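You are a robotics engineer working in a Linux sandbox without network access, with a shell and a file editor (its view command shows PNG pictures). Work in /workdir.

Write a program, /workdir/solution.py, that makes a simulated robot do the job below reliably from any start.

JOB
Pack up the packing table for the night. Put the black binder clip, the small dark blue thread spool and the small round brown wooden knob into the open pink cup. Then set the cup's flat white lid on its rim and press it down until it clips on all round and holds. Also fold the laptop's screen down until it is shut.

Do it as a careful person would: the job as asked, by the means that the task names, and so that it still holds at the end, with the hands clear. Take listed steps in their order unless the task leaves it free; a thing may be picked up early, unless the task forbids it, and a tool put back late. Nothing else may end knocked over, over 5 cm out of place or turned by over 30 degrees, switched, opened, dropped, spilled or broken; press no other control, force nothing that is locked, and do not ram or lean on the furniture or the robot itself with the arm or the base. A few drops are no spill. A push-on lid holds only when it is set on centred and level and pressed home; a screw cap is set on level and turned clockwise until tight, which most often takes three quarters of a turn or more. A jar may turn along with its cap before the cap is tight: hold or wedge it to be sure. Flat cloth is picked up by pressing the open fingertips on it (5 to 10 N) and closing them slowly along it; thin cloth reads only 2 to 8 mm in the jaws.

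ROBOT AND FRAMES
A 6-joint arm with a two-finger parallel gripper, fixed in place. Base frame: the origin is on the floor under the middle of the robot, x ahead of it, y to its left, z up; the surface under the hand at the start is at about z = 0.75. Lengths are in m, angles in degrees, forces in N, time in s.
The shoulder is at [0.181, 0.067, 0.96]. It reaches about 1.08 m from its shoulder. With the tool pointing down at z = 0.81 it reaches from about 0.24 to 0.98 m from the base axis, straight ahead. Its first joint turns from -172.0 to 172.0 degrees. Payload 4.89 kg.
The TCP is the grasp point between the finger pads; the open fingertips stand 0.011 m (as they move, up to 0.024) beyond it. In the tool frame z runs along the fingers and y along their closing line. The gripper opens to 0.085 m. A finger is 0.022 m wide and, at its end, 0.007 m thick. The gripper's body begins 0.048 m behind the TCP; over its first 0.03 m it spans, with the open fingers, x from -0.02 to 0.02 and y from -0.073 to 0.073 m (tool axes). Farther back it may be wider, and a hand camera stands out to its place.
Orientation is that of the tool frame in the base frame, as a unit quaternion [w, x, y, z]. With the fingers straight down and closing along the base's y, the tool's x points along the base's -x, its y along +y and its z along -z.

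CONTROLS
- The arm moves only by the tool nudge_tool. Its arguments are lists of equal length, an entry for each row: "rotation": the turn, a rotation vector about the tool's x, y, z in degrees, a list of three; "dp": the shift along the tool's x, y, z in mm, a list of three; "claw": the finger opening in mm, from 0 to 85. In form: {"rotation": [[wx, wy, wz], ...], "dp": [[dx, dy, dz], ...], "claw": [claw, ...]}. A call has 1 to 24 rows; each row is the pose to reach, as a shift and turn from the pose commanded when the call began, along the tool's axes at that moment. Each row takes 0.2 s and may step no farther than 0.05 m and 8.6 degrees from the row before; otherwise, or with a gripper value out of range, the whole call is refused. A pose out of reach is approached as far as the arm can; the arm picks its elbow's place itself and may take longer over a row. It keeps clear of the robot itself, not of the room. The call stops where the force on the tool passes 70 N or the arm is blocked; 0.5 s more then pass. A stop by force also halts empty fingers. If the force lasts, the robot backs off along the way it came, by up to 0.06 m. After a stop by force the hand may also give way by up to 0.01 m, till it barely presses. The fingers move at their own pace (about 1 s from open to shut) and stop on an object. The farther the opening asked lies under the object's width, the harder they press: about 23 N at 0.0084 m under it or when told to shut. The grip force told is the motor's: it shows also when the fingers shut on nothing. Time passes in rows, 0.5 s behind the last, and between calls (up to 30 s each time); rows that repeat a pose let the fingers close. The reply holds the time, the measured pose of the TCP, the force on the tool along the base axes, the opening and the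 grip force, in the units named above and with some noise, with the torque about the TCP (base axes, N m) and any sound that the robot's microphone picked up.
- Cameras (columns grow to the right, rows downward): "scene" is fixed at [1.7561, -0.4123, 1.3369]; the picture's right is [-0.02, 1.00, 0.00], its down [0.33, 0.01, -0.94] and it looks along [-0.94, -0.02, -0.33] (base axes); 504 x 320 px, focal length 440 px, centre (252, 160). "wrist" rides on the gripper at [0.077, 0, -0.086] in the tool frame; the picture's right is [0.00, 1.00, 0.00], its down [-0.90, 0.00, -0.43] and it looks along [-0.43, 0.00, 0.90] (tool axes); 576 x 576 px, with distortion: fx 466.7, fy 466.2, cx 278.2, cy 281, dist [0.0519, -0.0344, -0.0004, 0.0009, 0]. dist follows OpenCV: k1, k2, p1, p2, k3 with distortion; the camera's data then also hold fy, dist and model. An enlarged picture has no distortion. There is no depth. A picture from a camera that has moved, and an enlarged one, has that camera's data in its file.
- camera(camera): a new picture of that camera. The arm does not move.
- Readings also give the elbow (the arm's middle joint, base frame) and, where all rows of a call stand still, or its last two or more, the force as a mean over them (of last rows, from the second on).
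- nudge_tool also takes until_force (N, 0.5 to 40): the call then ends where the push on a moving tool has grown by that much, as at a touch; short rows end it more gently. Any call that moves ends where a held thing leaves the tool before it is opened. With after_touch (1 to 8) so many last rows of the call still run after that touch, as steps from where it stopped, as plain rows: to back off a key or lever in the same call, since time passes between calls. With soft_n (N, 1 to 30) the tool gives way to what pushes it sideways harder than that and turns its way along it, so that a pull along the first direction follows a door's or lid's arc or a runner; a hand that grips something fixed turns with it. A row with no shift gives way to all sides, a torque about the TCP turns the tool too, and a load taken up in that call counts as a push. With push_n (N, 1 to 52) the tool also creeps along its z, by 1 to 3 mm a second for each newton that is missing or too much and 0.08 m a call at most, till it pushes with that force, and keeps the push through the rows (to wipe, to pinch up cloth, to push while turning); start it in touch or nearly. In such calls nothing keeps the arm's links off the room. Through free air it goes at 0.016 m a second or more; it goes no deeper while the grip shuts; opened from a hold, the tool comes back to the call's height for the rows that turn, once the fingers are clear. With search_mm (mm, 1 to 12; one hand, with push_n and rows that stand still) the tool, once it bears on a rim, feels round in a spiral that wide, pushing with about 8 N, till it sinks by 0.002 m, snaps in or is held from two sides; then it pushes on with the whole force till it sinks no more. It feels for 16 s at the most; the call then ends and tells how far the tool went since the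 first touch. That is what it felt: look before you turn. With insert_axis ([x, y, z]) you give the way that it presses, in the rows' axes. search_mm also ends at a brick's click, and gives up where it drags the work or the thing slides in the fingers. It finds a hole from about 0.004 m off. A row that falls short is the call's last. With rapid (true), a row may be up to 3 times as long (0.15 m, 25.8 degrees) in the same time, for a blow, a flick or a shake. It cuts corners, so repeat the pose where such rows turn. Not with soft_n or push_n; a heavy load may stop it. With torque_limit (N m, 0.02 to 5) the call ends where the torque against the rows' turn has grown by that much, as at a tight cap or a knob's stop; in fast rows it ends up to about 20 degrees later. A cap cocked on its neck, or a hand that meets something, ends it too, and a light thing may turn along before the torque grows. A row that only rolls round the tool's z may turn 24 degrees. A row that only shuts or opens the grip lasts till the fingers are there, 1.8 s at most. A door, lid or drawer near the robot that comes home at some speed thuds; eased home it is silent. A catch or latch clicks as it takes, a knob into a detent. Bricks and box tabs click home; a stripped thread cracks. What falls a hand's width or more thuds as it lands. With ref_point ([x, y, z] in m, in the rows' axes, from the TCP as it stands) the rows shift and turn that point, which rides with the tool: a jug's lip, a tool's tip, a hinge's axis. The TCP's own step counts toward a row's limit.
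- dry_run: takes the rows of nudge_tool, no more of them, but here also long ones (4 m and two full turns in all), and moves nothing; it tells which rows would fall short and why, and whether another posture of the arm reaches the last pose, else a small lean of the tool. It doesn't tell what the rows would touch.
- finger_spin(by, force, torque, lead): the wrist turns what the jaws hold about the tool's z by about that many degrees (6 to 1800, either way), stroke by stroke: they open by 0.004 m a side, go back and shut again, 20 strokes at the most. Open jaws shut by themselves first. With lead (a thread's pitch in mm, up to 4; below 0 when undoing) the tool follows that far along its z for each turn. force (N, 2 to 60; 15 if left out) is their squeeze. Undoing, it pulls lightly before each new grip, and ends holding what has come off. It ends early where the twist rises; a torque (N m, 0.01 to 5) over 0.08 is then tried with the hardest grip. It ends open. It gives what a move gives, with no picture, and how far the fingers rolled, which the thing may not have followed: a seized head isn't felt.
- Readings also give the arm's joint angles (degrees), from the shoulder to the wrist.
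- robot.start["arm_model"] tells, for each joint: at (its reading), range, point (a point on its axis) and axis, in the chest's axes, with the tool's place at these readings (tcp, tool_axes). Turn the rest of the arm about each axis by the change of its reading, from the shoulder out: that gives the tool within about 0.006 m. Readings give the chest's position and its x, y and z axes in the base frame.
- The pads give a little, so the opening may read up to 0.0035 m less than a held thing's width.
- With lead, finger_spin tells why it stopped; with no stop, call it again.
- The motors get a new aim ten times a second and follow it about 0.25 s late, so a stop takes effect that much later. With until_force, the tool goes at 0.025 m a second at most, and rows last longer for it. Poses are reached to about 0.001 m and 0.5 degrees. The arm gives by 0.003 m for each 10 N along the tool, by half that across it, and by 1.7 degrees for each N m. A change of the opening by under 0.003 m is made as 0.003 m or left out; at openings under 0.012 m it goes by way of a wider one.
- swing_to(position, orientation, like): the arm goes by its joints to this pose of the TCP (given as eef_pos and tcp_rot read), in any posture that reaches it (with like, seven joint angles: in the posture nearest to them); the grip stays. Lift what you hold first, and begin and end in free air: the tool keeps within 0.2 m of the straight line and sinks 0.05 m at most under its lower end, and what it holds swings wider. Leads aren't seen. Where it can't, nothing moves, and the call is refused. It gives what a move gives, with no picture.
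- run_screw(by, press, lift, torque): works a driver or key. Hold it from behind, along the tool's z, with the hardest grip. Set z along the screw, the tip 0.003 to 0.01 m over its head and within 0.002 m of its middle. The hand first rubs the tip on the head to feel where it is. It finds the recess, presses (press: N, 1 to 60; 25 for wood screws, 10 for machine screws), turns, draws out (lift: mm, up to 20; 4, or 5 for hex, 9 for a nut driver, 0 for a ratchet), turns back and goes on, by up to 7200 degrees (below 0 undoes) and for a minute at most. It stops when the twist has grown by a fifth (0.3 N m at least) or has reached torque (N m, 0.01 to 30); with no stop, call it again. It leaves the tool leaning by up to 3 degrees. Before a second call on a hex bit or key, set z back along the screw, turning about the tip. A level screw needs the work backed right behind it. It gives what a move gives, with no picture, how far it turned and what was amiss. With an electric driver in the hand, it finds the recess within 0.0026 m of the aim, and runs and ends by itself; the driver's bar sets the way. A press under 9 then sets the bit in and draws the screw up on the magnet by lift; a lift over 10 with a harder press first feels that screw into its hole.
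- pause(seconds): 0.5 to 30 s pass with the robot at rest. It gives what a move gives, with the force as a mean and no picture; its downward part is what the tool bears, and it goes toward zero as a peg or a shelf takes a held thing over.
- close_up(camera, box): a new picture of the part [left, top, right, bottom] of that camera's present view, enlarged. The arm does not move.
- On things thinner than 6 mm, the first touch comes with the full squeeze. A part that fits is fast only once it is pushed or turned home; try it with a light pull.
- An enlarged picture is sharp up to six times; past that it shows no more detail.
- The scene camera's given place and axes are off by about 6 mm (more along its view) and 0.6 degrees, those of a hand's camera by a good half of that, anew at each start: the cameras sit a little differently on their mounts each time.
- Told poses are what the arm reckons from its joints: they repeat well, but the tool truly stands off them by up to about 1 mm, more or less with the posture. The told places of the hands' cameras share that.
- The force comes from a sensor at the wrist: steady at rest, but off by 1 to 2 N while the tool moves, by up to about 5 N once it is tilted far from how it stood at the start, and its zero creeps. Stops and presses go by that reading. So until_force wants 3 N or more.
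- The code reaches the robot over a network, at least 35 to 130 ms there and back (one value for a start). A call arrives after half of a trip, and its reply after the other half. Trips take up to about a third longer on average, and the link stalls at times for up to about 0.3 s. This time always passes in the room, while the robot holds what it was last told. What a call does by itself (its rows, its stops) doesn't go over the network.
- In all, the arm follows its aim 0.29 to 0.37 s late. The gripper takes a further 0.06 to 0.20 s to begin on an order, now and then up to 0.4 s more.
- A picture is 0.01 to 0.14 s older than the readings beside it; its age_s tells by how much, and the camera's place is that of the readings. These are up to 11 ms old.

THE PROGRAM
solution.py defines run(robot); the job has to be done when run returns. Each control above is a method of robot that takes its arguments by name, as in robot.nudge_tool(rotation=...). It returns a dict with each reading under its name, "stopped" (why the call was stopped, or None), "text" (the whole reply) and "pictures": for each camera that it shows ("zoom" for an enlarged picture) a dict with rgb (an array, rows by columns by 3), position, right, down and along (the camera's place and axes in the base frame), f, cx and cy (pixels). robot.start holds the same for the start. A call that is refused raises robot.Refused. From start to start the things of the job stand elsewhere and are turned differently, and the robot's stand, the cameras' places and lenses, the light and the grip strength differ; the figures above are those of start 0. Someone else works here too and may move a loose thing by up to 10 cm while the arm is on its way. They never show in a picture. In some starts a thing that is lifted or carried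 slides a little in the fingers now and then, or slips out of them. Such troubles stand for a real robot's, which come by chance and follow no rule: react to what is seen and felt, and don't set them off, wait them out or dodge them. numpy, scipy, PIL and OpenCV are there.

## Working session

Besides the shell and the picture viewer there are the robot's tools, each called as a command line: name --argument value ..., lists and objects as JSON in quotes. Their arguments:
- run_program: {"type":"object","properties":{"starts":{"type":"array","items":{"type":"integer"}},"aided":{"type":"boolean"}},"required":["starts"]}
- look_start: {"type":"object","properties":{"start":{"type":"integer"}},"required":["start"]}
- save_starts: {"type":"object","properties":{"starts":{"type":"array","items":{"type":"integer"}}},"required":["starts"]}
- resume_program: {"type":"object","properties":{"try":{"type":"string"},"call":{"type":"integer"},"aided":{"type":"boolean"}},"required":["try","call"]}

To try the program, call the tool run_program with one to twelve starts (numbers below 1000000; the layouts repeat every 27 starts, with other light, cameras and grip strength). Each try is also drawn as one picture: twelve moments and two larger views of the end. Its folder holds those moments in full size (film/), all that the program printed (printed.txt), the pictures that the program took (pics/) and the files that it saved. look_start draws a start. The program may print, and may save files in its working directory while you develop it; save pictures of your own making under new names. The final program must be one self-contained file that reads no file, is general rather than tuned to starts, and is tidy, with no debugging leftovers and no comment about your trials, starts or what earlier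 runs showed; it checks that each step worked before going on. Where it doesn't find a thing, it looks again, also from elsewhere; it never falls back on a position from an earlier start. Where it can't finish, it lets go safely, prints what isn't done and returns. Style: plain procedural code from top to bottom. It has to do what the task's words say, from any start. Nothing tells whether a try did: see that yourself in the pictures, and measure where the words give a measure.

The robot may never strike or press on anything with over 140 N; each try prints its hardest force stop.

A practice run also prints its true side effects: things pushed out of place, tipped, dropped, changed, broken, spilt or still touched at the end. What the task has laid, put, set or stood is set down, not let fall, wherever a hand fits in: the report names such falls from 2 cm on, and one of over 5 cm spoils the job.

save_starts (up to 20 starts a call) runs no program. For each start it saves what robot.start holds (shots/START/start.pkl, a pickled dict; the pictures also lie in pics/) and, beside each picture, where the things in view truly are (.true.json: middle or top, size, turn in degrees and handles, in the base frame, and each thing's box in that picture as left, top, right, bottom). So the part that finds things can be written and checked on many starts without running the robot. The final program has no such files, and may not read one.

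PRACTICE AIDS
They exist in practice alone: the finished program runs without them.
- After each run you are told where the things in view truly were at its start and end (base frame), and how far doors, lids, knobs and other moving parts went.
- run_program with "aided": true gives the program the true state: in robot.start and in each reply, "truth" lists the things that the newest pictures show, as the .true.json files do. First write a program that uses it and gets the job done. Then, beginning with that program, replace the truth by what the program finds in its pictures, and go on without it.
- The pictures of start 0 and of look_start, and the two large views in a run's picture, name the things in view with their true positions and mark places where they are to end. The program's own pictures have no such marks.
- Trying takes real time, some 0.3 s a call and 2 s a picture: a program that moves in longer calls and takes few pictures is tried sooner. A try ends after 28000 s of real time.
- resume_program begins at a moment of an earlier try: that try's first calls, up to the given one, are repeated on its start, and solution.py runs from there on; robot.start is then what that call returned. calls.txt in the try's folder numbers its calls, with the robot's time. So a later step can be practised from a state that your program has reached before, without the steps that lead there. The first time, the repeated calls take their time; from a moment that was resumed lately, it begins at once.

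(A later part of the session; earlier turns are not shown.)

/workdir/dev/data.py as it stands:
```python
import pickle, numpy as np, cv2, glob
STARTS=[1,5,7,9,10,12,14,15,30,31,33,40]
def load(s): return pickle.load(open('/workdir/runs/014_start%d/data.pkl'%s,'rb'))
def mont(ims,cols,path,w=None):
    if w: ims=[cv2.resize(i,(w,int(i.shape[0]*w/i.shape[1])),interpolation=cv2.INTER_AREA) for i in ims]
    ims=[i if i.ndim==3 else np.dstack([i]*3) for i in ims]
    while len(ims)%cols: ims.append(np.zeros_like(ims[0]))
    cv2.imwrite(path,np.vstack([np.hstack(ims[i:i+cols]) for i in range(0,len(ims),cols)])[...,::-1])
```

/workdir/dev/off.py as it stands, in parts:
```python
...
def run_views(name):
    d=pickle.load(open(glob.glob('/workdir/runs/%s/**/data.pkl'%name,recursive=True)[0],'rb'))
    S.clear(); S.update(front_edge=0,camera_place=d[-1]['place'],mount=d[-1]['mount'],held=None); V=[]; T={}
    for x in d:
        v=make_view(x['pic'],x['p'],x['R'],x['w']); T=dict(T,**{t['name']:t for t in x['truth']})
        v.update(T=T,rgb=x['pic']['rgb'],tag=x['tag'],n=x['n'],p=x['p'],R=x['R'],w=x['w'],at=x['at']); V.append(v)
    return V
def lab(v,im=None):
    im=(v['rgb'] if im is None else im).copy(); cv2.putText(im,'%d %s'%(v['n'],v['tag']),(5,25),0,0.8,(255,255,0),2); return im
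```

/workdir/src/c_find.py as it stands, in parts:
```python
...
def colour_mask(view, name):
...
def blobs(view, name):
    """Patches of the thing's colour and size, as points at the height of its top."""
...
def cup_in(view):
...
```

```bash
cd /workdir && cat dev/build.sh dev/dbg.py dev/off.py; ls dev runs 2>/dev/null; ls
```

```text
cd /workdir; cat src/*.py > final.py; if [ "$1" = final ]; then cp final.py solution.py; else cat final.py dev/dbg.py $1 > solution.py; fi; python -m pyflakes solution.py 2>/dev/null; python -c "import solution"


# ---- debug wrapper (development only)
import pickle, time as _time
_N={'clip':'binder clip','spool':'thread spool','knob':'drawer knob','cup':'dessert cup','lid':'lid'}
_D={'views':[],'T':{},'t':0}
class _Spy:
    def __init__(s,r): s._r=r; s.start=r.start; s.Refused=r.Refused; s.n=0
    def __getattr__(s,k):
        f=getattr(s._r,k)
        def g(**kw):
            r=f(**kw); s.n+=1; _D['t']=r.get('time',_D['t'])
            if k=='camera':
                _D['T'].update({t['name']:t for t in r.get('truth') or []})
                _D['views'].append(dict(tag=_D.get('tag'),n=s.n,pic=r['pictures'][kw['camera']],p=S['tcp'],R=S['tool'],w=S['width'],truth=r.get('truth') or [],mount=S['mount'],place=S['camera_place'],at=dict(S['at']),cast=S.get('cast')))
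            else:
                h=[l for l in r['text'].split('\n') if l.startswith('heard')]
                if h or (r['stopped'] and ('until_force' not in kw or 'asked' not in r['stopped'] or _D.get('tag') in ('pick','put_in_cup'))):
                    print('  !',s.n,_D.get('tag'),(r['stopped'] or '')[:40],h or '',np.round(r['eef_pos'],4).tolist(),'w',r['width'])
            return r
        return g
def _tr(n):
    t=_D['T'].get(_N[n]); return t and np.array(t['centre'])
def _wrap(name,after=None):
    f=globals().get(name)
    if f is None: return
    def g(*a,**k):
        old=_D.get('tag'); _D['tag']=name; _D['arg']=a
        try: r=f(*a,**k)
        finally: _D['tag']=old
        if after: after(a,r)
        return r
    globals()[name]=g
def _ang():
    return np.round(Rotation.from_matrix(S['tool']@np.diag([-1.,1,-1])).as_euler('ZYX',degrees=True)*[1,-1,1]).astype(int).tolist()
def _say(tag): return lambda a,r: print(' ',S['robot'].n,tag,*[x for x in a if isinstance(x,str)],r if r is None or isinstance(r,(bool,np.bool_,float,str)) else 'ok',_ang(),'w',S['width'])
_wrap('survey',lambda a,r: print('found',*['%s:%s'%(n,'?' if _tr(n) is None else '%.0f'%(1000*apart(p,_tr(n)))) for n,p in S['at'].items()],S['laptop'] is not None))
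_wrap('close_look')
for _n in ('search','put_down'): _wrap(_n,_say(_n))
for _n in ('pick','put_in_cup'): _wrap(_n,_say(_n))
_run=run
def run(robot):
    t0=_time.process_time()
    try: _run(_Spy(robot))
    finally:
        pickle.dump(_D['views'],open('data.pkl','wb')); print('t',_D['t'],'cpu %.0f'%(_time.process_time()-t0),'calls',S['robot'].n,'pics',len(_D['views']))
import sys, time; sys.path.insert(0,'/workdir/dev')
from data import *
for f in sorted(glob.glob('/workdir/src/*.py')): exec(compile(open(f).read(),f,'exec'))
np.set_printoptions(precision=2,suppress=True,linewidth=200)
CLIP_PROFILE=((-0.010,0),(-0.008,0.016),(0.005,0.0125),(0.010,0.002))
def tip_length(w): return np.sqrt(0.0575**2-(0.037-(0.0853-w)/2)**2)-0.033
NAMES={'clip':'binder clip','spool':'thread spool','knob':'drawer knob','cup':'dessert cup','lid':'lid'}
def views_of(s,cal=False):
    d=load(s); S.clear(); S['front_edge']=0; S['camera_place']=np.array([.077,0,-.086]); S['mount']=np.zeros(8) if cal else pickle.load(open('/workdir/dev/mounts8.pkl','rb'))[s]
    V=[make_view(x['pic'],x['p'],x['R'],x['w']) for x in d]
    T={}
    for x in d:
        for t in x['truth']: T.setdefault(t['name'],t)
    for x,v in zip(d,V):
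        T=dict(T,**{t['name']:t for t in x['truth']}); v['T']=T; v['rgb']=x['pic']['rgb']; v['tag']=x['tag']
    return V
def true_pos(v,n):
    t=v['T'][NAMES[n]]; c=np.array(t['centre'])
    if n=='clip': c=c-0.015*heading(t['yaw']+90)
    return c
def run_views(name):
    d=pickle.load(open(glob.glob('/workdir/runs/%s/**/data.pkl'%name,recursive=True)[0],'rb'))
    S.clear(); S.update(front_edge=0,camera_place=d[-1]['place'],mount=d[-1]['mount'],held=None); V=[]; T={}
    for x in d:
        v=make_view(x['pic'],x['p'],x['R'],x['w']); T=dict(T,**{t['name']:t for t in x['truth']})
        v.update(T=T,rgb=x['pic']['rgb'],tag=x['tag'],n=x['n'],p=x['p'],R=x['R'],w=x['w'],at=x['at']); V.append(v)
    return V
def lab(v,im=None):
    im=(v['rgb'] if im is None else im).copy(); cv2.putText(im,'%d %s'%(v['n'],v['tag']),(5,25),0,0.8,(255,255,0),2); return im
dev:
build.sh
data.py
dbg.py
e1.py
e10.py
e11.py
e12.py
e13.py
e2.py
e3.py
e4.py
e5.py
e6.py
e7.py
e8.py
e9.py
lib.py
mont.py
mounts.pkl
mounts8.pkl
off.py
t1.py
t10.py
t11.py
t12.py
t2.py
t3.py
t4.py
t5.py
t6.py
t7.py
t8.py
t9.py
v1.py
v2.py
v3.py
v4.py

runs:
002_start5
003_start5
004_start5
005_start0
006_start4
007_start0
007_start4
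008_start10
009_start0
009_start13
009_start2
009_start3
009_start6
009_start8
010_start0
010_start2
010_start3
010_start8
011_start0
011_start13
011_start3
011_start6
011_start8
012_start0
013_start0
013_start13
013_start4
014_start1
014_start10
014_start12
014_start14
014_start15
014_start30
014_start31
014_start33
014_start40
014_start5
014_start7
014_start9
015_start1
015_start12
015_start6
dev
final.py
m.png
m0.png
m1.png
mw.png
pics
runs
shots
show.py
solution.py
src
start0
```

```bash
cd /workdir && cat dev/lib.py; echo ------; cat dev/e9.py; echo ------; cat dev/e12.py; echo -----; cat dev/data.py
```

```text
import numpy as np, cv2, pickle, json
from scipy.spatial.transform import Rotation as Rot

S = {}

def note(r):
    S['r'] = r
    S['p'] = np.array(r['eef_pos'], float)
    w, x, y, z = r['tcp_rot']
    S['R'] = Rot.from_quat([x, y, z, w]).as_matrix()
    return r

def down(yaw=0.0, pitch=0.0, roll=0.0):
    return Rot.from_euler('z', yaw, degrees=True).as_matrix() @ np.diag([-1.0, 1, -1]) @ Rot.from_euler('YX', [pitch, roll], degrees=True).as_matrix()

def rows_to(poses, step, turn):
    p, R = S['p'], S['R']
    out = []
    for q, Q in poses:
        q = np.array(q, float)
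        w = Rot.from_matrix(R.T @ Q).as_rotvec()
        n = int(max(1, np.ceil(np.linalg.norm(q - p) / step), np.ceil(np.degrees(np.linalg.norm(w)) / turn)))
        for i in range(1, n + 1):
            out.append((p + (q - p) * i / n, R @ Rot.from_rotvec(w * i / n).as_matrix()))
        p, R = q, Q
    return out

def send(rows, claw, **kw):
    p, R = S['p'], S['R']
    claws = claw if isinstance(claw, list) else [claw] * len(rows)
    r = S['robot'].nudge_tool(
        rotation=[np.degrees(Rot.from_matrix(R.T @ Q).as_rotvec()).tolist() for q, Q in rows],
        dp=[(1000 * R.T @ (q - p)).tolist() for q, Q in rows], claw=[float(c) for c in claws], **kw)
    S['claw'] = claws[-1]
    return note(r)

def go(p, R=None, claw=None, step=0.04, turn=8.0, **kw):
    R = S['R'] if R is None else R
    claw = S['claw'] if claw is None else claw
    while True:
        rows = rows_to([(p, R)], step, turn)
        r = send(rows[:24], claw, **kw)
        if len(rows) <= 24 or r['stopped']:
            return r

def grip(claw, n=1):
    return send([(S['p'], S['R'])] * n, claw)

def show(tag=''):
    r = S['r']
    print(tag, 't', r['time'], 'p', r['eef_pos'], 'F', r['force'], 'T', r['ft_torque'], 'w', r['width'], r['finger_force'], 'stop', r['stopped'], r.get('sound', ''))

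def begin(robot):
    S['robot'] = robot
    note(robot.start)
    S['claw'] = 85

def truth(name, r=None):
    t = (r or S['r']).get('truth') or []
    if isinstance(t, dict): t = t['things']
    for x in t:
        if x['name'] == name: return x

def look_at(target, dist, yaw=0.0, pitch=0.0, **kw):
    R = down(yaw, pitch)
    cam = np.array(target) - R @ np.array([-0.4317, 0, 0.902]) * dist
    return go(cam - R @ np.array([0.077, 0, -0.086]), R, **kw)

def arm_span(p, R):
    w2 = np.array(p) - 0.242 * R[:, 2] - [0.06, 0, 0.96]
    q1 = np.arctan2(w2[1], w2[0]) - np.arcsin(0.134 / np.hypot(*w2[:2]))
    n = np.array([-np.sin(q1), np.cos(q1), 0])
    u = np.cross(R[:, 2], n); u /= np.linalg.norm(u)
    w1 = w2 - 0.1 * u
    return np.linalg.norm(w1 - (w1 @ n) * n), np.degrees(q1)

def tipz(w):
    return 0.011 + np.sqrt(0.0575**2 - (0.037 - (0.0853 - w) / 2)**2) - 0.044

def fine(p, R, n=3):
    go(p, R)
    for i in range(n):
        if np.linalg.norm(S['p'] - p) < 0.0003: break
        go(p, R)

def state(*names):
    r = S['robot'].camera(camera='wrist')
    out = []
    for n in names:
        t = truth(n, r); out.append(t)
        print('    ', n, t and (t['centre'], t.get('yaw'), t.get('tilt'), t.get('foot_top_z'), t.get('now')))
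    return out

def sounds():
    t = S['r']['text']
    return [l for l in t.split('\n') if 'sound' in l or 'click' in l or 'hear' in l]

def hand_points(w):
    tip, h = tipz(w), w / 2
    edge = [(h, tip), (h + .007, tip), (h + .0135, tip - .006), (h + .0135, tip - .036), (h + .031, tip - .043), (.068, -.075), (.068, -.095)]
    pts = []
    for a, b in zip(edge, edge[1:]):
        for t in np.linspace(0, 1, 4):
            y, z = np.array(a) * (1 - t) + np.array(b) * t
            pts += [(sx * .011, sy * y, z) for sx in (-1, 1) for sy in (-1, 1)]
    pts += [(sx * .02, y, z) for sx in (-1, 1) for y in (-.03, 0, .03) for z in (-.048, -.075)]
    for z in np.arange(-.1, -.31, -.025):
        r = .04 if z > -.19 else .06
        pts += [(r * np.cos(a), r * np.sin(a), z) for a in np.arange(0, 6.28, .52)]
    pts += [(x, y, z) for x in (-.057, .062, .097) for y in (-.015, .015) for z in (-.084, -.12)]
    return np.array(pts)

def true_gap(P, things, skip=()):
    g = 1.0
    for t in things:
        if t['name'] in skip: continue
        if t['name'] == 'laptop lid':
            o = np.array(t['pivot']); a = np.array(t['axis']); u = np.array(t['handles'][0]) - o; u /= np.linalg.norm(u)
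            q = (P - o) @ np.array([a, u, np.cross(a, u)]).T - [0, .11, 0]
            g = min(g, np.linalg.norm(np.maximum(np.abs(q) - [.16, .11, .005], 0), axis=1).min())
        elif t['name'] in ('dessert cup', 'drawer knob', 'thread spool', 'binder clip'):
            d = np.hypot(*(P[:, :2] - t['centre'][:2]).T) - max(t['size'][:2]) / 2
            g = min(g, np.hypot(np.maximum(d, 0), np.maximum(P[:, 2] - t['foot_top_z'][1], 0)).min())
    return g
------
def lidnow():
    r = S['robot'].camera(camera='wrist')
    t = truth('lid', r); S['lid']=t; S['things']=r['truth']
    return np.array(t['centre'])
def run(robot):
    begin(robot)
    cup = np.array(truth('dessert cup')['centre'])
    err = {513:(0,0),475:(0.002,0),554:(-0.002,0),521:(0,0.002),495:(0.004,0),548:(-0.004,0)}[int(round(cup[0]*1000))]
    print('err',err)
    go([0.36,-0.62,1.05], down(0), 85)
    lean=8;h=.0012
    for k in range(5):
        c = lidnow()
        yaw=(S['lid']['yaw']+11.25+67.5)%22.5-67.5
        R = down(yaw, -lean); d = -down(yaw)[:,0]
        corner = R @ [-0.011,0,0.011]
        def tcp(off, h): return np.r_[(c-off*d)[:2], 0.75+h+0.022*np.sin(np.radians(lean))] - corner
        go(tcp(0.030,0.11), R, 85); go(tcp(0.030,0.01), R, 85)
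        fine(tcp(0.030,h), R)
        go(tcp(0.019,h), R, step=0.002)
        grip(76); p0=S['p']; off=lidnow()-S['p']
        if S['r']['width']>0.08:
            go(p0+[0,0,0.08], R, step=0.01)
            if S['r']['width']>0.08: break
        print('miss'); grip(85); go(p0+[0,0,0.11]-0.003*d, R)
    off[:2]=(lidnow()-S['p'])[:2]
    print('inhand',np.round(1000*down(yaw).T@off,1))
    e=d*err[0]+R[:,1]*err[1]
    tgt = np.r_[cup[:2],0.819+0.0047]-off+e
    go(tgt+[0,0,0.010], R, step=0.02); fine(tgt+[0,0,0.004], R)
    state('lid','dessert cup')
    go(S['p']-[0,0,0.016],R,step=0.001,until_force=3); show('down'); print('sunk',tgt[2]-S['p'][2],sounds())
    state('lid','dessert cup')
    grip(85)
    go(S['p']-0.008*d,R); go(S['p']+[0,0,0.05],R)
    state('lid','dessert cup')
    R=down(yaw,-16)
    tip = R@[0.011,0,0.0242]
    go(np.r_[cup[:2],0.85]-tip,R,0)
    go(np.r_[cup[:2],0.81]-tip,R,step=0.002,until_force=4); print('touch',(S['p']+tip))
    for i in range(14):
        send([(S['p']-[0,0,0.0015],S['R'])],0); print(' ',np.round((S['p']+tip)[2],4),S['r']['force'],sounds())
        if S['r']['force'][2]>52: break
    go(S['p']+[0,0,0.05],R)
    state('lid','dessert cup')
------
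def lap(tag):
    L=truth('laptop lid',S['robot'].camera(camera='scene')); r=S['r']
    print(tag,'now',L['now'],np.round(1000*(np.array(L['pivot'])-S['o'])),L['axis'][0],'F',r['force'],'T %.2f'%(np.array(r['ft_torque'])@S['a']),'w',r['width'],r['finger_force'],r['stopped'] or '',sounds() or '')
    return L
def run(robot):
    begin(robot)
    L=truth('laptop lid'); o=np.array(L['pivot']); a=np.array(L['axis']); a/=np.linalg.norm(a); f=np.cross([0,0,1],a)
    S['o']=o; S['a']=a
    def u(ang): t=np.radians(ang); return f*np.cos(t)+np.array([0,0,1])*np.sin(t)
    def pinch(ang,r=0.185):
        z=-u(ang); x=-a; R=np.array([x,np.cross(z,x),z]).T
        return o-0.03*a+r*u(ang)-R@[0,0,0.0242],R
    go(np.r_[S['p'][:2],1.12])
    go(*pinch(128,0.28),40); go(*pinch(128),40,step=0.02); grip(0); lap('grip')
    for ang in range(120,71,-8):
        print('   span %.3f'%arm_span(*pinch(ang))[0],end='')
        go(*pinch(ang),step=0.01,turn=2); L=lap(ang)
    grip(40); go(*pinch(ang,0.27)); L=lap('open')
    o=np.array(L['pivot'])
    yaw=np.degrees(np.arctan2(f[1],f[0]))
    R=down(yaw,-15)
    def at(ang,r=0.195): return o-0.03*a+r*u(ang)-R@[0,0,0.0242]
    go(at(L['now']+15,0.27),R,0); go(at(L['now']+15),R)
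    for ang in list(range(int(L['now']),12,-10))+[8]:
        go(at(ang),R,step=0.012); lap(ang)
    go(at(-3),R,step=0.002,until_force=15); lap('end'); show()
    go(S['p']+[0,0,0.1],R)
    note(robot.pause(seconds=2)); lap('after')
-----
import pickle, numpy as np, cv2, glob
STARTS=[1,5,7,9,10,12,14,15,30,31,33,40]
def load(s): return pickle.load(open('/workdir/runs/014_start%d/data.pkl'%s,'rb'))
def mont(ims,cols,path,w=None):
    if w: ims=[cv2.resize(i,(w,int(i.shape[0]*w/i.shape[1])),interpolation=cv2.INTER_AREA) for i in ims]
    ims=[i if i.ndim==3 else np.dstack([i]*3) for i in ims]
    while len(ims)%cols: ims.append(np.zeros_like(ims[0]))
    cv2.imwrite(path,np.vstack([np.hstack(ims[i:i+cols]) for i in range(0,len(ims),cols)])[...,::-1])
```

View /workdir/start0/pics/000_scene.png

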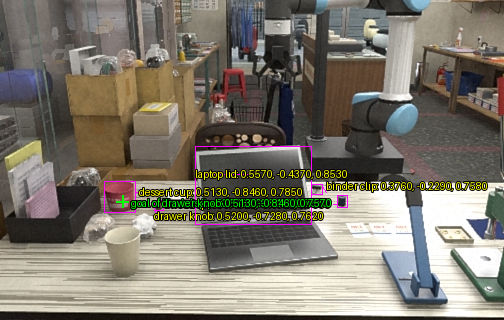

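```bash
cd /workdir && ls shots; python - <<'E'
import json,glob,os
for s in sorted(map(int,os.listdir('shots'))):
    T={}
    for f in glob.glob('shots/%d/**/*.true.json'%s,recursive=True):
        d=json.load(open(f))
        d=d['things'] if isinstance(d,dict) else d
        for t in d: T[t['name']]=t
    print(s,' | '.join('%s %.3f %.3f'%(n[:9],*T[n]['centre'][:2]) if n in T else n[:5]+' ?' for n in ('binder clip','thread spool','drawer knob','dessert cup','lid')), T.get('laptop lid',{}).get('pivot'))
print(json.dumps(T,indent=0)[:2500])
E
```

```text
0
1
10
11
12
13
14
15
2
3
4
5
6
7
8
9
0 binder cl 0.376 -0.229 | thread sp 0.485 -0.159 | drawer kn 0.520 -0.728 | dessert c 0.513 -0.846 | lid ? [0.624, -0.422, 0.767]
1 binder cl 0.504 -0.077 | thread sp 0.476 -0.469 | drawer kn 0.324 -0.892 | dessert c 0.532 -0.802 | lid ? [0.624, -0.472, 0.767]
2 binder cl 0.416 -0.094 | thread sp 0.355 -0.220 | drawer kn 0.378 -0.859 | dessert c 0.475 -0.823 | lid ? [0.624, -0.423, 0.767]
3 binder cl 0.334 -0.012 | thread sp 0.451 -0.464 | drawer kn 0.407 -0.875 | dessert c 0.554 -0.788 | lid ? [0.624, -0.422, 0.767]
4 binder cl 0.484 -0.171 | thread sp 0.367 -0.462 | drawer kn 0.538 -0.715 | dessert c 0.557 -0.838 | lid ? [0.624, -0.473, 0.767]
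5 binder cl 0.586 -0.116 | thread sp 0.436 -0.421 | drawer kn 0.352 -0.624 | dessert c 0.462 -0.759 | lid 0.470 -0.630 [0.674, -0.372, 0.767]
6 binder cl 0.342 0.047 | thread sp 0.503 -0.094 | drawer kn 0.405 -0.740 | dessert c 0.521 -0.749 | lid ? [0.624, -0.373, 0.767]
7 binder cl 0.362 0.127 | thread sp 0.451 -0.231 | drawer kn 0.342 -0.622 | dessert c 0.407 -0.767 | lid 0.420 -0.630 [0.624, -0.372, 0.767]
8 binder cl 0.427 0.085 | thread sp 0.543 -0.216 | drawer kn 0.511 -0.682 | dessert c 0.495 -0.801 | lid ? [0.624, -0.422, 0.767]
9 binder cl 0.386 -0.005 | thread sp 0.485 -0.126 | drawer kn 0.310 -0.677 | dessert c 0.544 -0.718 | lid ? [0.624, -0.373, 0.767]
10 binder cl 0.470 -0.113 | thread sp 0.532 -0.256 | drawer kn 0.410 -0.725 | dessert c 0.585 -0.743 | lid ? [0.674, -0.372, 0.767]
11 binder cl 0.423 -0.044 | thread sp 0.509 -0.111 | drawer kn 0.313 -0.658 | dessert c 0.528 -0.682 | lid 0.420 -0.630 [0.624, -0.372, 0.767]
12 binder cl 0.411 -0.094 | thread sp 0.533 -0.146 | drawer kn 0.276 -0.951 | dessert c 0.396 -0.890 | lid ? [0.574, -0.473, 0.767]
13 binder cl 0.520 -0.014 | thread sp 0.560 -0.178 | drawer kn 0.392 -0.805 | dessert c 0.548 -0.830 | lid ? [0.674, -0.423, 0.767]
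14 binder cl 0.457 0.053 | thread sp 0.314 -0.225 | drawer kn 0.525 -0.678 | dessert c 0.457 -0.822 | lid ? [0.624, -0.422, 0.767]
15 binder cl 0.387 0.045 | thread sp 0.509 -0.037 | drawer kn 0.255 -0.796 | dessert c 0.435 -0.757 | lid 0.370 -0.630 [0.574, -0.372, 0.767]
{
"binder clip": {
"name": "binder clip",
"centre": [
0.387,
0.045,
0.758
],
"size": [
0.032,
0.053,
0.017
],
"yaw": -145.0,
"tilt": 0,
"foot_top_z": [
0.75,
0.767
],
"box": [
356,
185,
367,
194
]
},
"dessert cup": {
"name": "dessert cup",
"centre": [
0.435,
-0.757,
0.785
],
"size": [
0.09,
0.09,
0.069
],
"yaw": -81.0,
"tilt": 0,
"foot_top_z": [
0.75,
0.819
],
"box": [
120,
196,
150,
227
]
},
"thread spool": {
"name": "thread spool",
"centre": [
0.509,
-0.037,
0.765
],
"size": [
0.027,
0.027,
0.03
],
"yaw": 164.0,
"tilt": 0,
"foot_top_z": [
0.75,
0.78
],
"box": [
352,
197,
361,
208
]
},
"drawer knob": {
"name": "drawer knob",
"centre": [
0.255,
-0.796,
0.762
],
"size": [
0.028,
0.028,
0.024
],
"yaw": 0.0,
"tilt": 0,
"foot_top_z": [
0.75,
0.774
],
"box": [
120,
195,
128,
201
]
},
"laptop lid": {
"name": "laptop lid",
"centre": [
0.507,
-0.387,
0.853
],
"handles": [
[
0.443,
-0.4,
0.936
]
],
"moves": "turns",
"axis": [
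0.21,
-0.98,
0.0
],
"pivot": [
0.574,
-0.372,
0.767
],
"now": 128.0,
"shut_open": [
0.0,
135.0
],
"box": [
201,
150,
311,
231
]
},
"lid": {
"name": "lid",
"centre": [
0.37,
-0.63,
0.755
],
"size": [
0.098,
0.098,
0.01
],
"yaw": -180.0,
"tilt": 0,
"foot_top_z": [
0.75,
0.759
],
"box": [
161,
202,
190,
216
]
}
}
```

```bash
cd /workdir && cat runs/015_start6/printed.txt; ls runs/015_start6; cat > dev/t13.py <<'E'
from off import *
V=run_views('015_start6')
print([(v['n'],v['tag'],round(v['w'],3)) for v in V])
mont([lab(v) for v in V[8:]][:20],5,'/workdir/m.png',380)
E
python dev/t13.py
```

```text
found spool:2 knob:2 cup:2 lid:4 True
  50 search clip True [-90, 0, 0] w 0.0851
  57 pick clip True [-4, 0, -1] w 0.032
  85 put_in_cup clip True [-58, 4, 0] w 0.0409
clip True
  97 pick spool True [-15, 0, 0] w 0.0251
  136 put_in_cup spool False [-58, 2, 0] w 0.0251
  142 put_down None [-15, 0, 0] w 0.0581
  146 search cup True [-58, 0, 0] w 0.0851
  154 pick spool True [-15, 0, 0] w 0.0248
  190 put_in_cup spool False [-58, 2, 0] w 0.0248
  196 put_down None [-15, 0, 0] w 0.0581
  200 search cup True [-59, 0, 0] w 0.0851
  208 pick spool True [-15, 0, 0] w 0.0248
  218 put_in_cup spool True [-58, 4, 0] w 0.0333
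spool True
  228 pick knob True [-45, 0, 0] w 0.0267
  ! 235 put_in_cup stopped in row 13: the force on the tool  [0.5165, -0.7402, 0.8047] w 0.0267
  238 put_in_cup knob True [-59, 2, 0] w 0.0356
knob True
t 342.0 cpu 18 calls 241 pics 56
calls.txt
data.pkl
film
film.png
pics
printed.txt
solution.py
[(3, 'survey', 0.085), (6, 'survey', 0.085), (9, 'survey', 0.085), (14, 'survey', 0.085), (19, 'survey', 0.085), (22, 'survey', 0.085), (25, 'survey', 0.085), (28, 'survey', 0.085), (31, 'search', 0.085), (34, 'search', 0.085), (37, 'search', 0.085), (42, 'search', 0.085), (47, 'search', 0.085), (50, 'search', 0.085), (53, 'close_look', 0.085), (63, 'put_in_cup', 0.032), (66, 'put_in_cup', 0.032), (69, 'put_in_cup', 0.032), (72, 'put_in_cup', 0.032), (75, 'put_in_cup', 0.032), (78, 'put_in_cup', 0.032), (81, 'put_in_cup', 0.032), (88, 'close_look', 0.085), (93, 'close_look', 0.085), (103, 'put_in_cup', 0.025), (106, 'put_in_cup', 0.025), (109, 'put_in_cup', 0.025), (112, 'put_in_cup', 0.025), (115, 'put_in_cup', 0.025), (118, 'put_in_cup', 0.025), (121, 'put_in_cup', 0.025), (124, 'put_in_cup', 0.025), (127, 'put_in_cup', 0.025), (130, 'put_in_cup', 0.025), (133, 'put_in_cup', 0.025), (136, 'put_in_cup', 0.025), (146, 'search', 0.085), (150, 'close_look', 0.085), (160, 'put_in_cup', 0.025), (163, 'put_in_cup', 0.025), (166, 'put_in_cup', 0.025), (169, 'put_in_cup', 0.025), (172, 'put_in_cup', 0.025), (175, 'put_in_cup', 0.025), (178, 'put_in_cup', 0.025), (181, 'put_in_cup', 0.025), (184, 'put_in_cup', 0.025), (187, 'put_in_cup', 0.025), (190, 'put_in_cup', 0.025), (200, 'search', 0.085), (204, 'close_look', 0.085), (214, 'put_in_cup', 0.025), (221, 'close_look', 0.085), (224, 'close_look', 0.085), (233, 'put_in_cup', 0.027), (241, 'close_look', 0.085)]
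```

View /workdir/m.png

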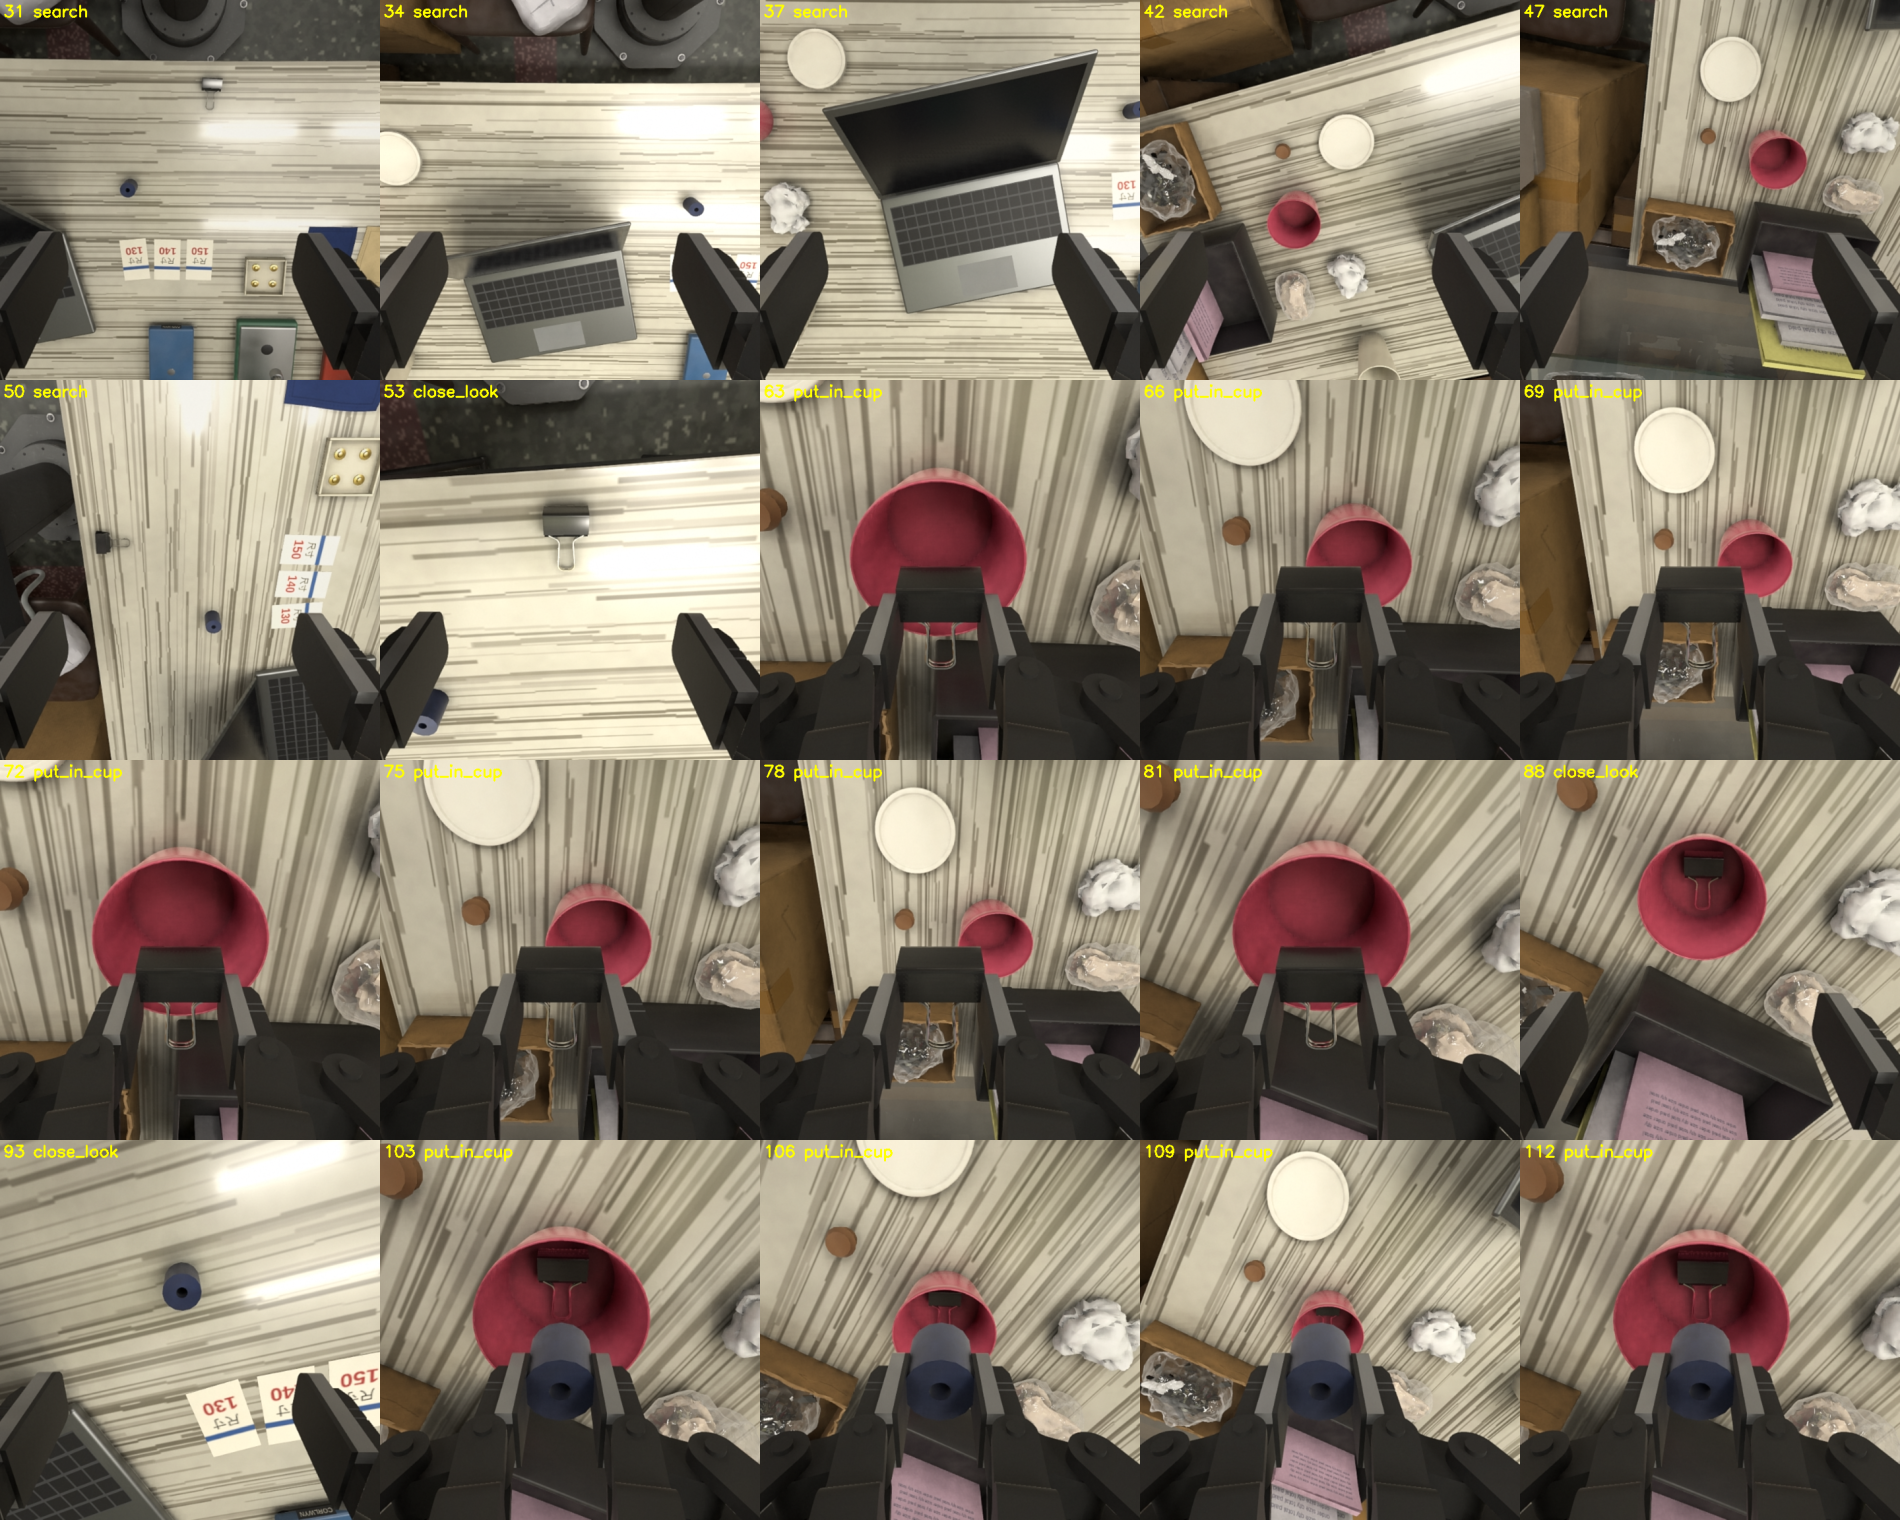

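```bash
cd /workdir && cat > dev/t13.py <<'E'
from off import *
V=run_views('015_start6')
ims=[]
for v in V:
    if v['tag']!='put_in_cup': continue
    m=colour_mask(v,'cup'); print(v['n'],m.sum(),len(blobs(v,'cup')),cup_in(v))
    r=v['red'][v['red']>0.4]; y=v['yellow'][v['red']>0.4]; print('   ',np.percentile(r,[5,50,95]),np.percentile(y,[5,50,95]))
    ims.append(lab(v,np.dstack([m*255,v['open']*100,m*0]).astype(np.uint8)))
    if len(ims)>9: break
mont(ims,5,'/workdir/m.png',300)
E
python dev/t13.py
```

```text
63 31142 0 []
    [0.61 0.91 1.06] [-0.35 -0.29 -0.18]
66 10017 0 []
    [0.48 0.89 1.08] [-0.35 -0.28 -0.13]
69 5624 1 [(np.float64(0.7901234567901234), array([ 0.52, -0.75,  0.82]))]
    [0.44 0.88 1.03] [-0.35 -0.28 -0.1 ]
72 31683 0 []
    [0.6  0.91 1.06] [-0.35 -0.29 -0.18]
75 10006 0 []
    [0.48 0.88 1.07] [-0.35 -0.28 -0.13]
78 5586 1 [(np.float64(0.775), array([ 0.52, -0.75,  0.82]))]
    [0.44 0.88 1.03] [-0.35 -0.28 -0.1 ]
81 33103 1 [(np.float64(0.8571428571428571), array([ 0.52, -0.75,  0.82]))]
    [0.59 0.9  1.18] [-0.38 -0.28 -0.18]
103 27750 0 []
    [0.64 0.9  1.15] [-0.37 -0.29 -0.16]
106 6544 0 []
    [0.43 0.87 1.16] [-0.37 -0.27 -0.09]
109 2400 0 []
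    [0.42 0.78 1.14] [-0.37 -0.23 -0.09]
```

```bash
cd /workdir && ls runs/011_start0/pics | grep png | tr '\n' ' '; cat runs/011_start0/printed.txt | head -40; python - <<'E'
import sys; sys.path.insert(0,'dev')
from data import *
fs=sorted(glob.glob('runs/011_start0/pics/*wrist.png'))
mont([cv2.imread(f)[...,::-1] for f in fs[-8:]],4,'m.png',480)
E
```

```text
000_scene.png 000_wrist.png 002_wrist.png 013_wrist.png 016_wrist.png 041_wrist.png 045_wrist.png 056_wrist.png 059_wrist.png 070_wrist.png 074_wrist.png 097_wrist.png 76 0.02 1 t 0.0 73.6/0 [-45.   0.  12.]
76 0.006 10 t 41.6 85.3/18 85.3/23 85.3/23 85.3/23 85.3/22 85.3/22 85.3/23 85.3/22 85.3/23 85.3/21 [-35.   0.  10.]
80 0.02 1 t 0.0 80.8/1 [-39.  -0.   9.]
76 0.02 1 t 0.0 76.8/0 [-45.  -1.  11.]
80 0.006 10 t 41.8 85.3/17 85.3/17 85.3/17 85.3/16 85.3/17 85.3/17 85.3/17 85.3/17 85.3/16 85.3/16 [-35.  -0.  10.]
```

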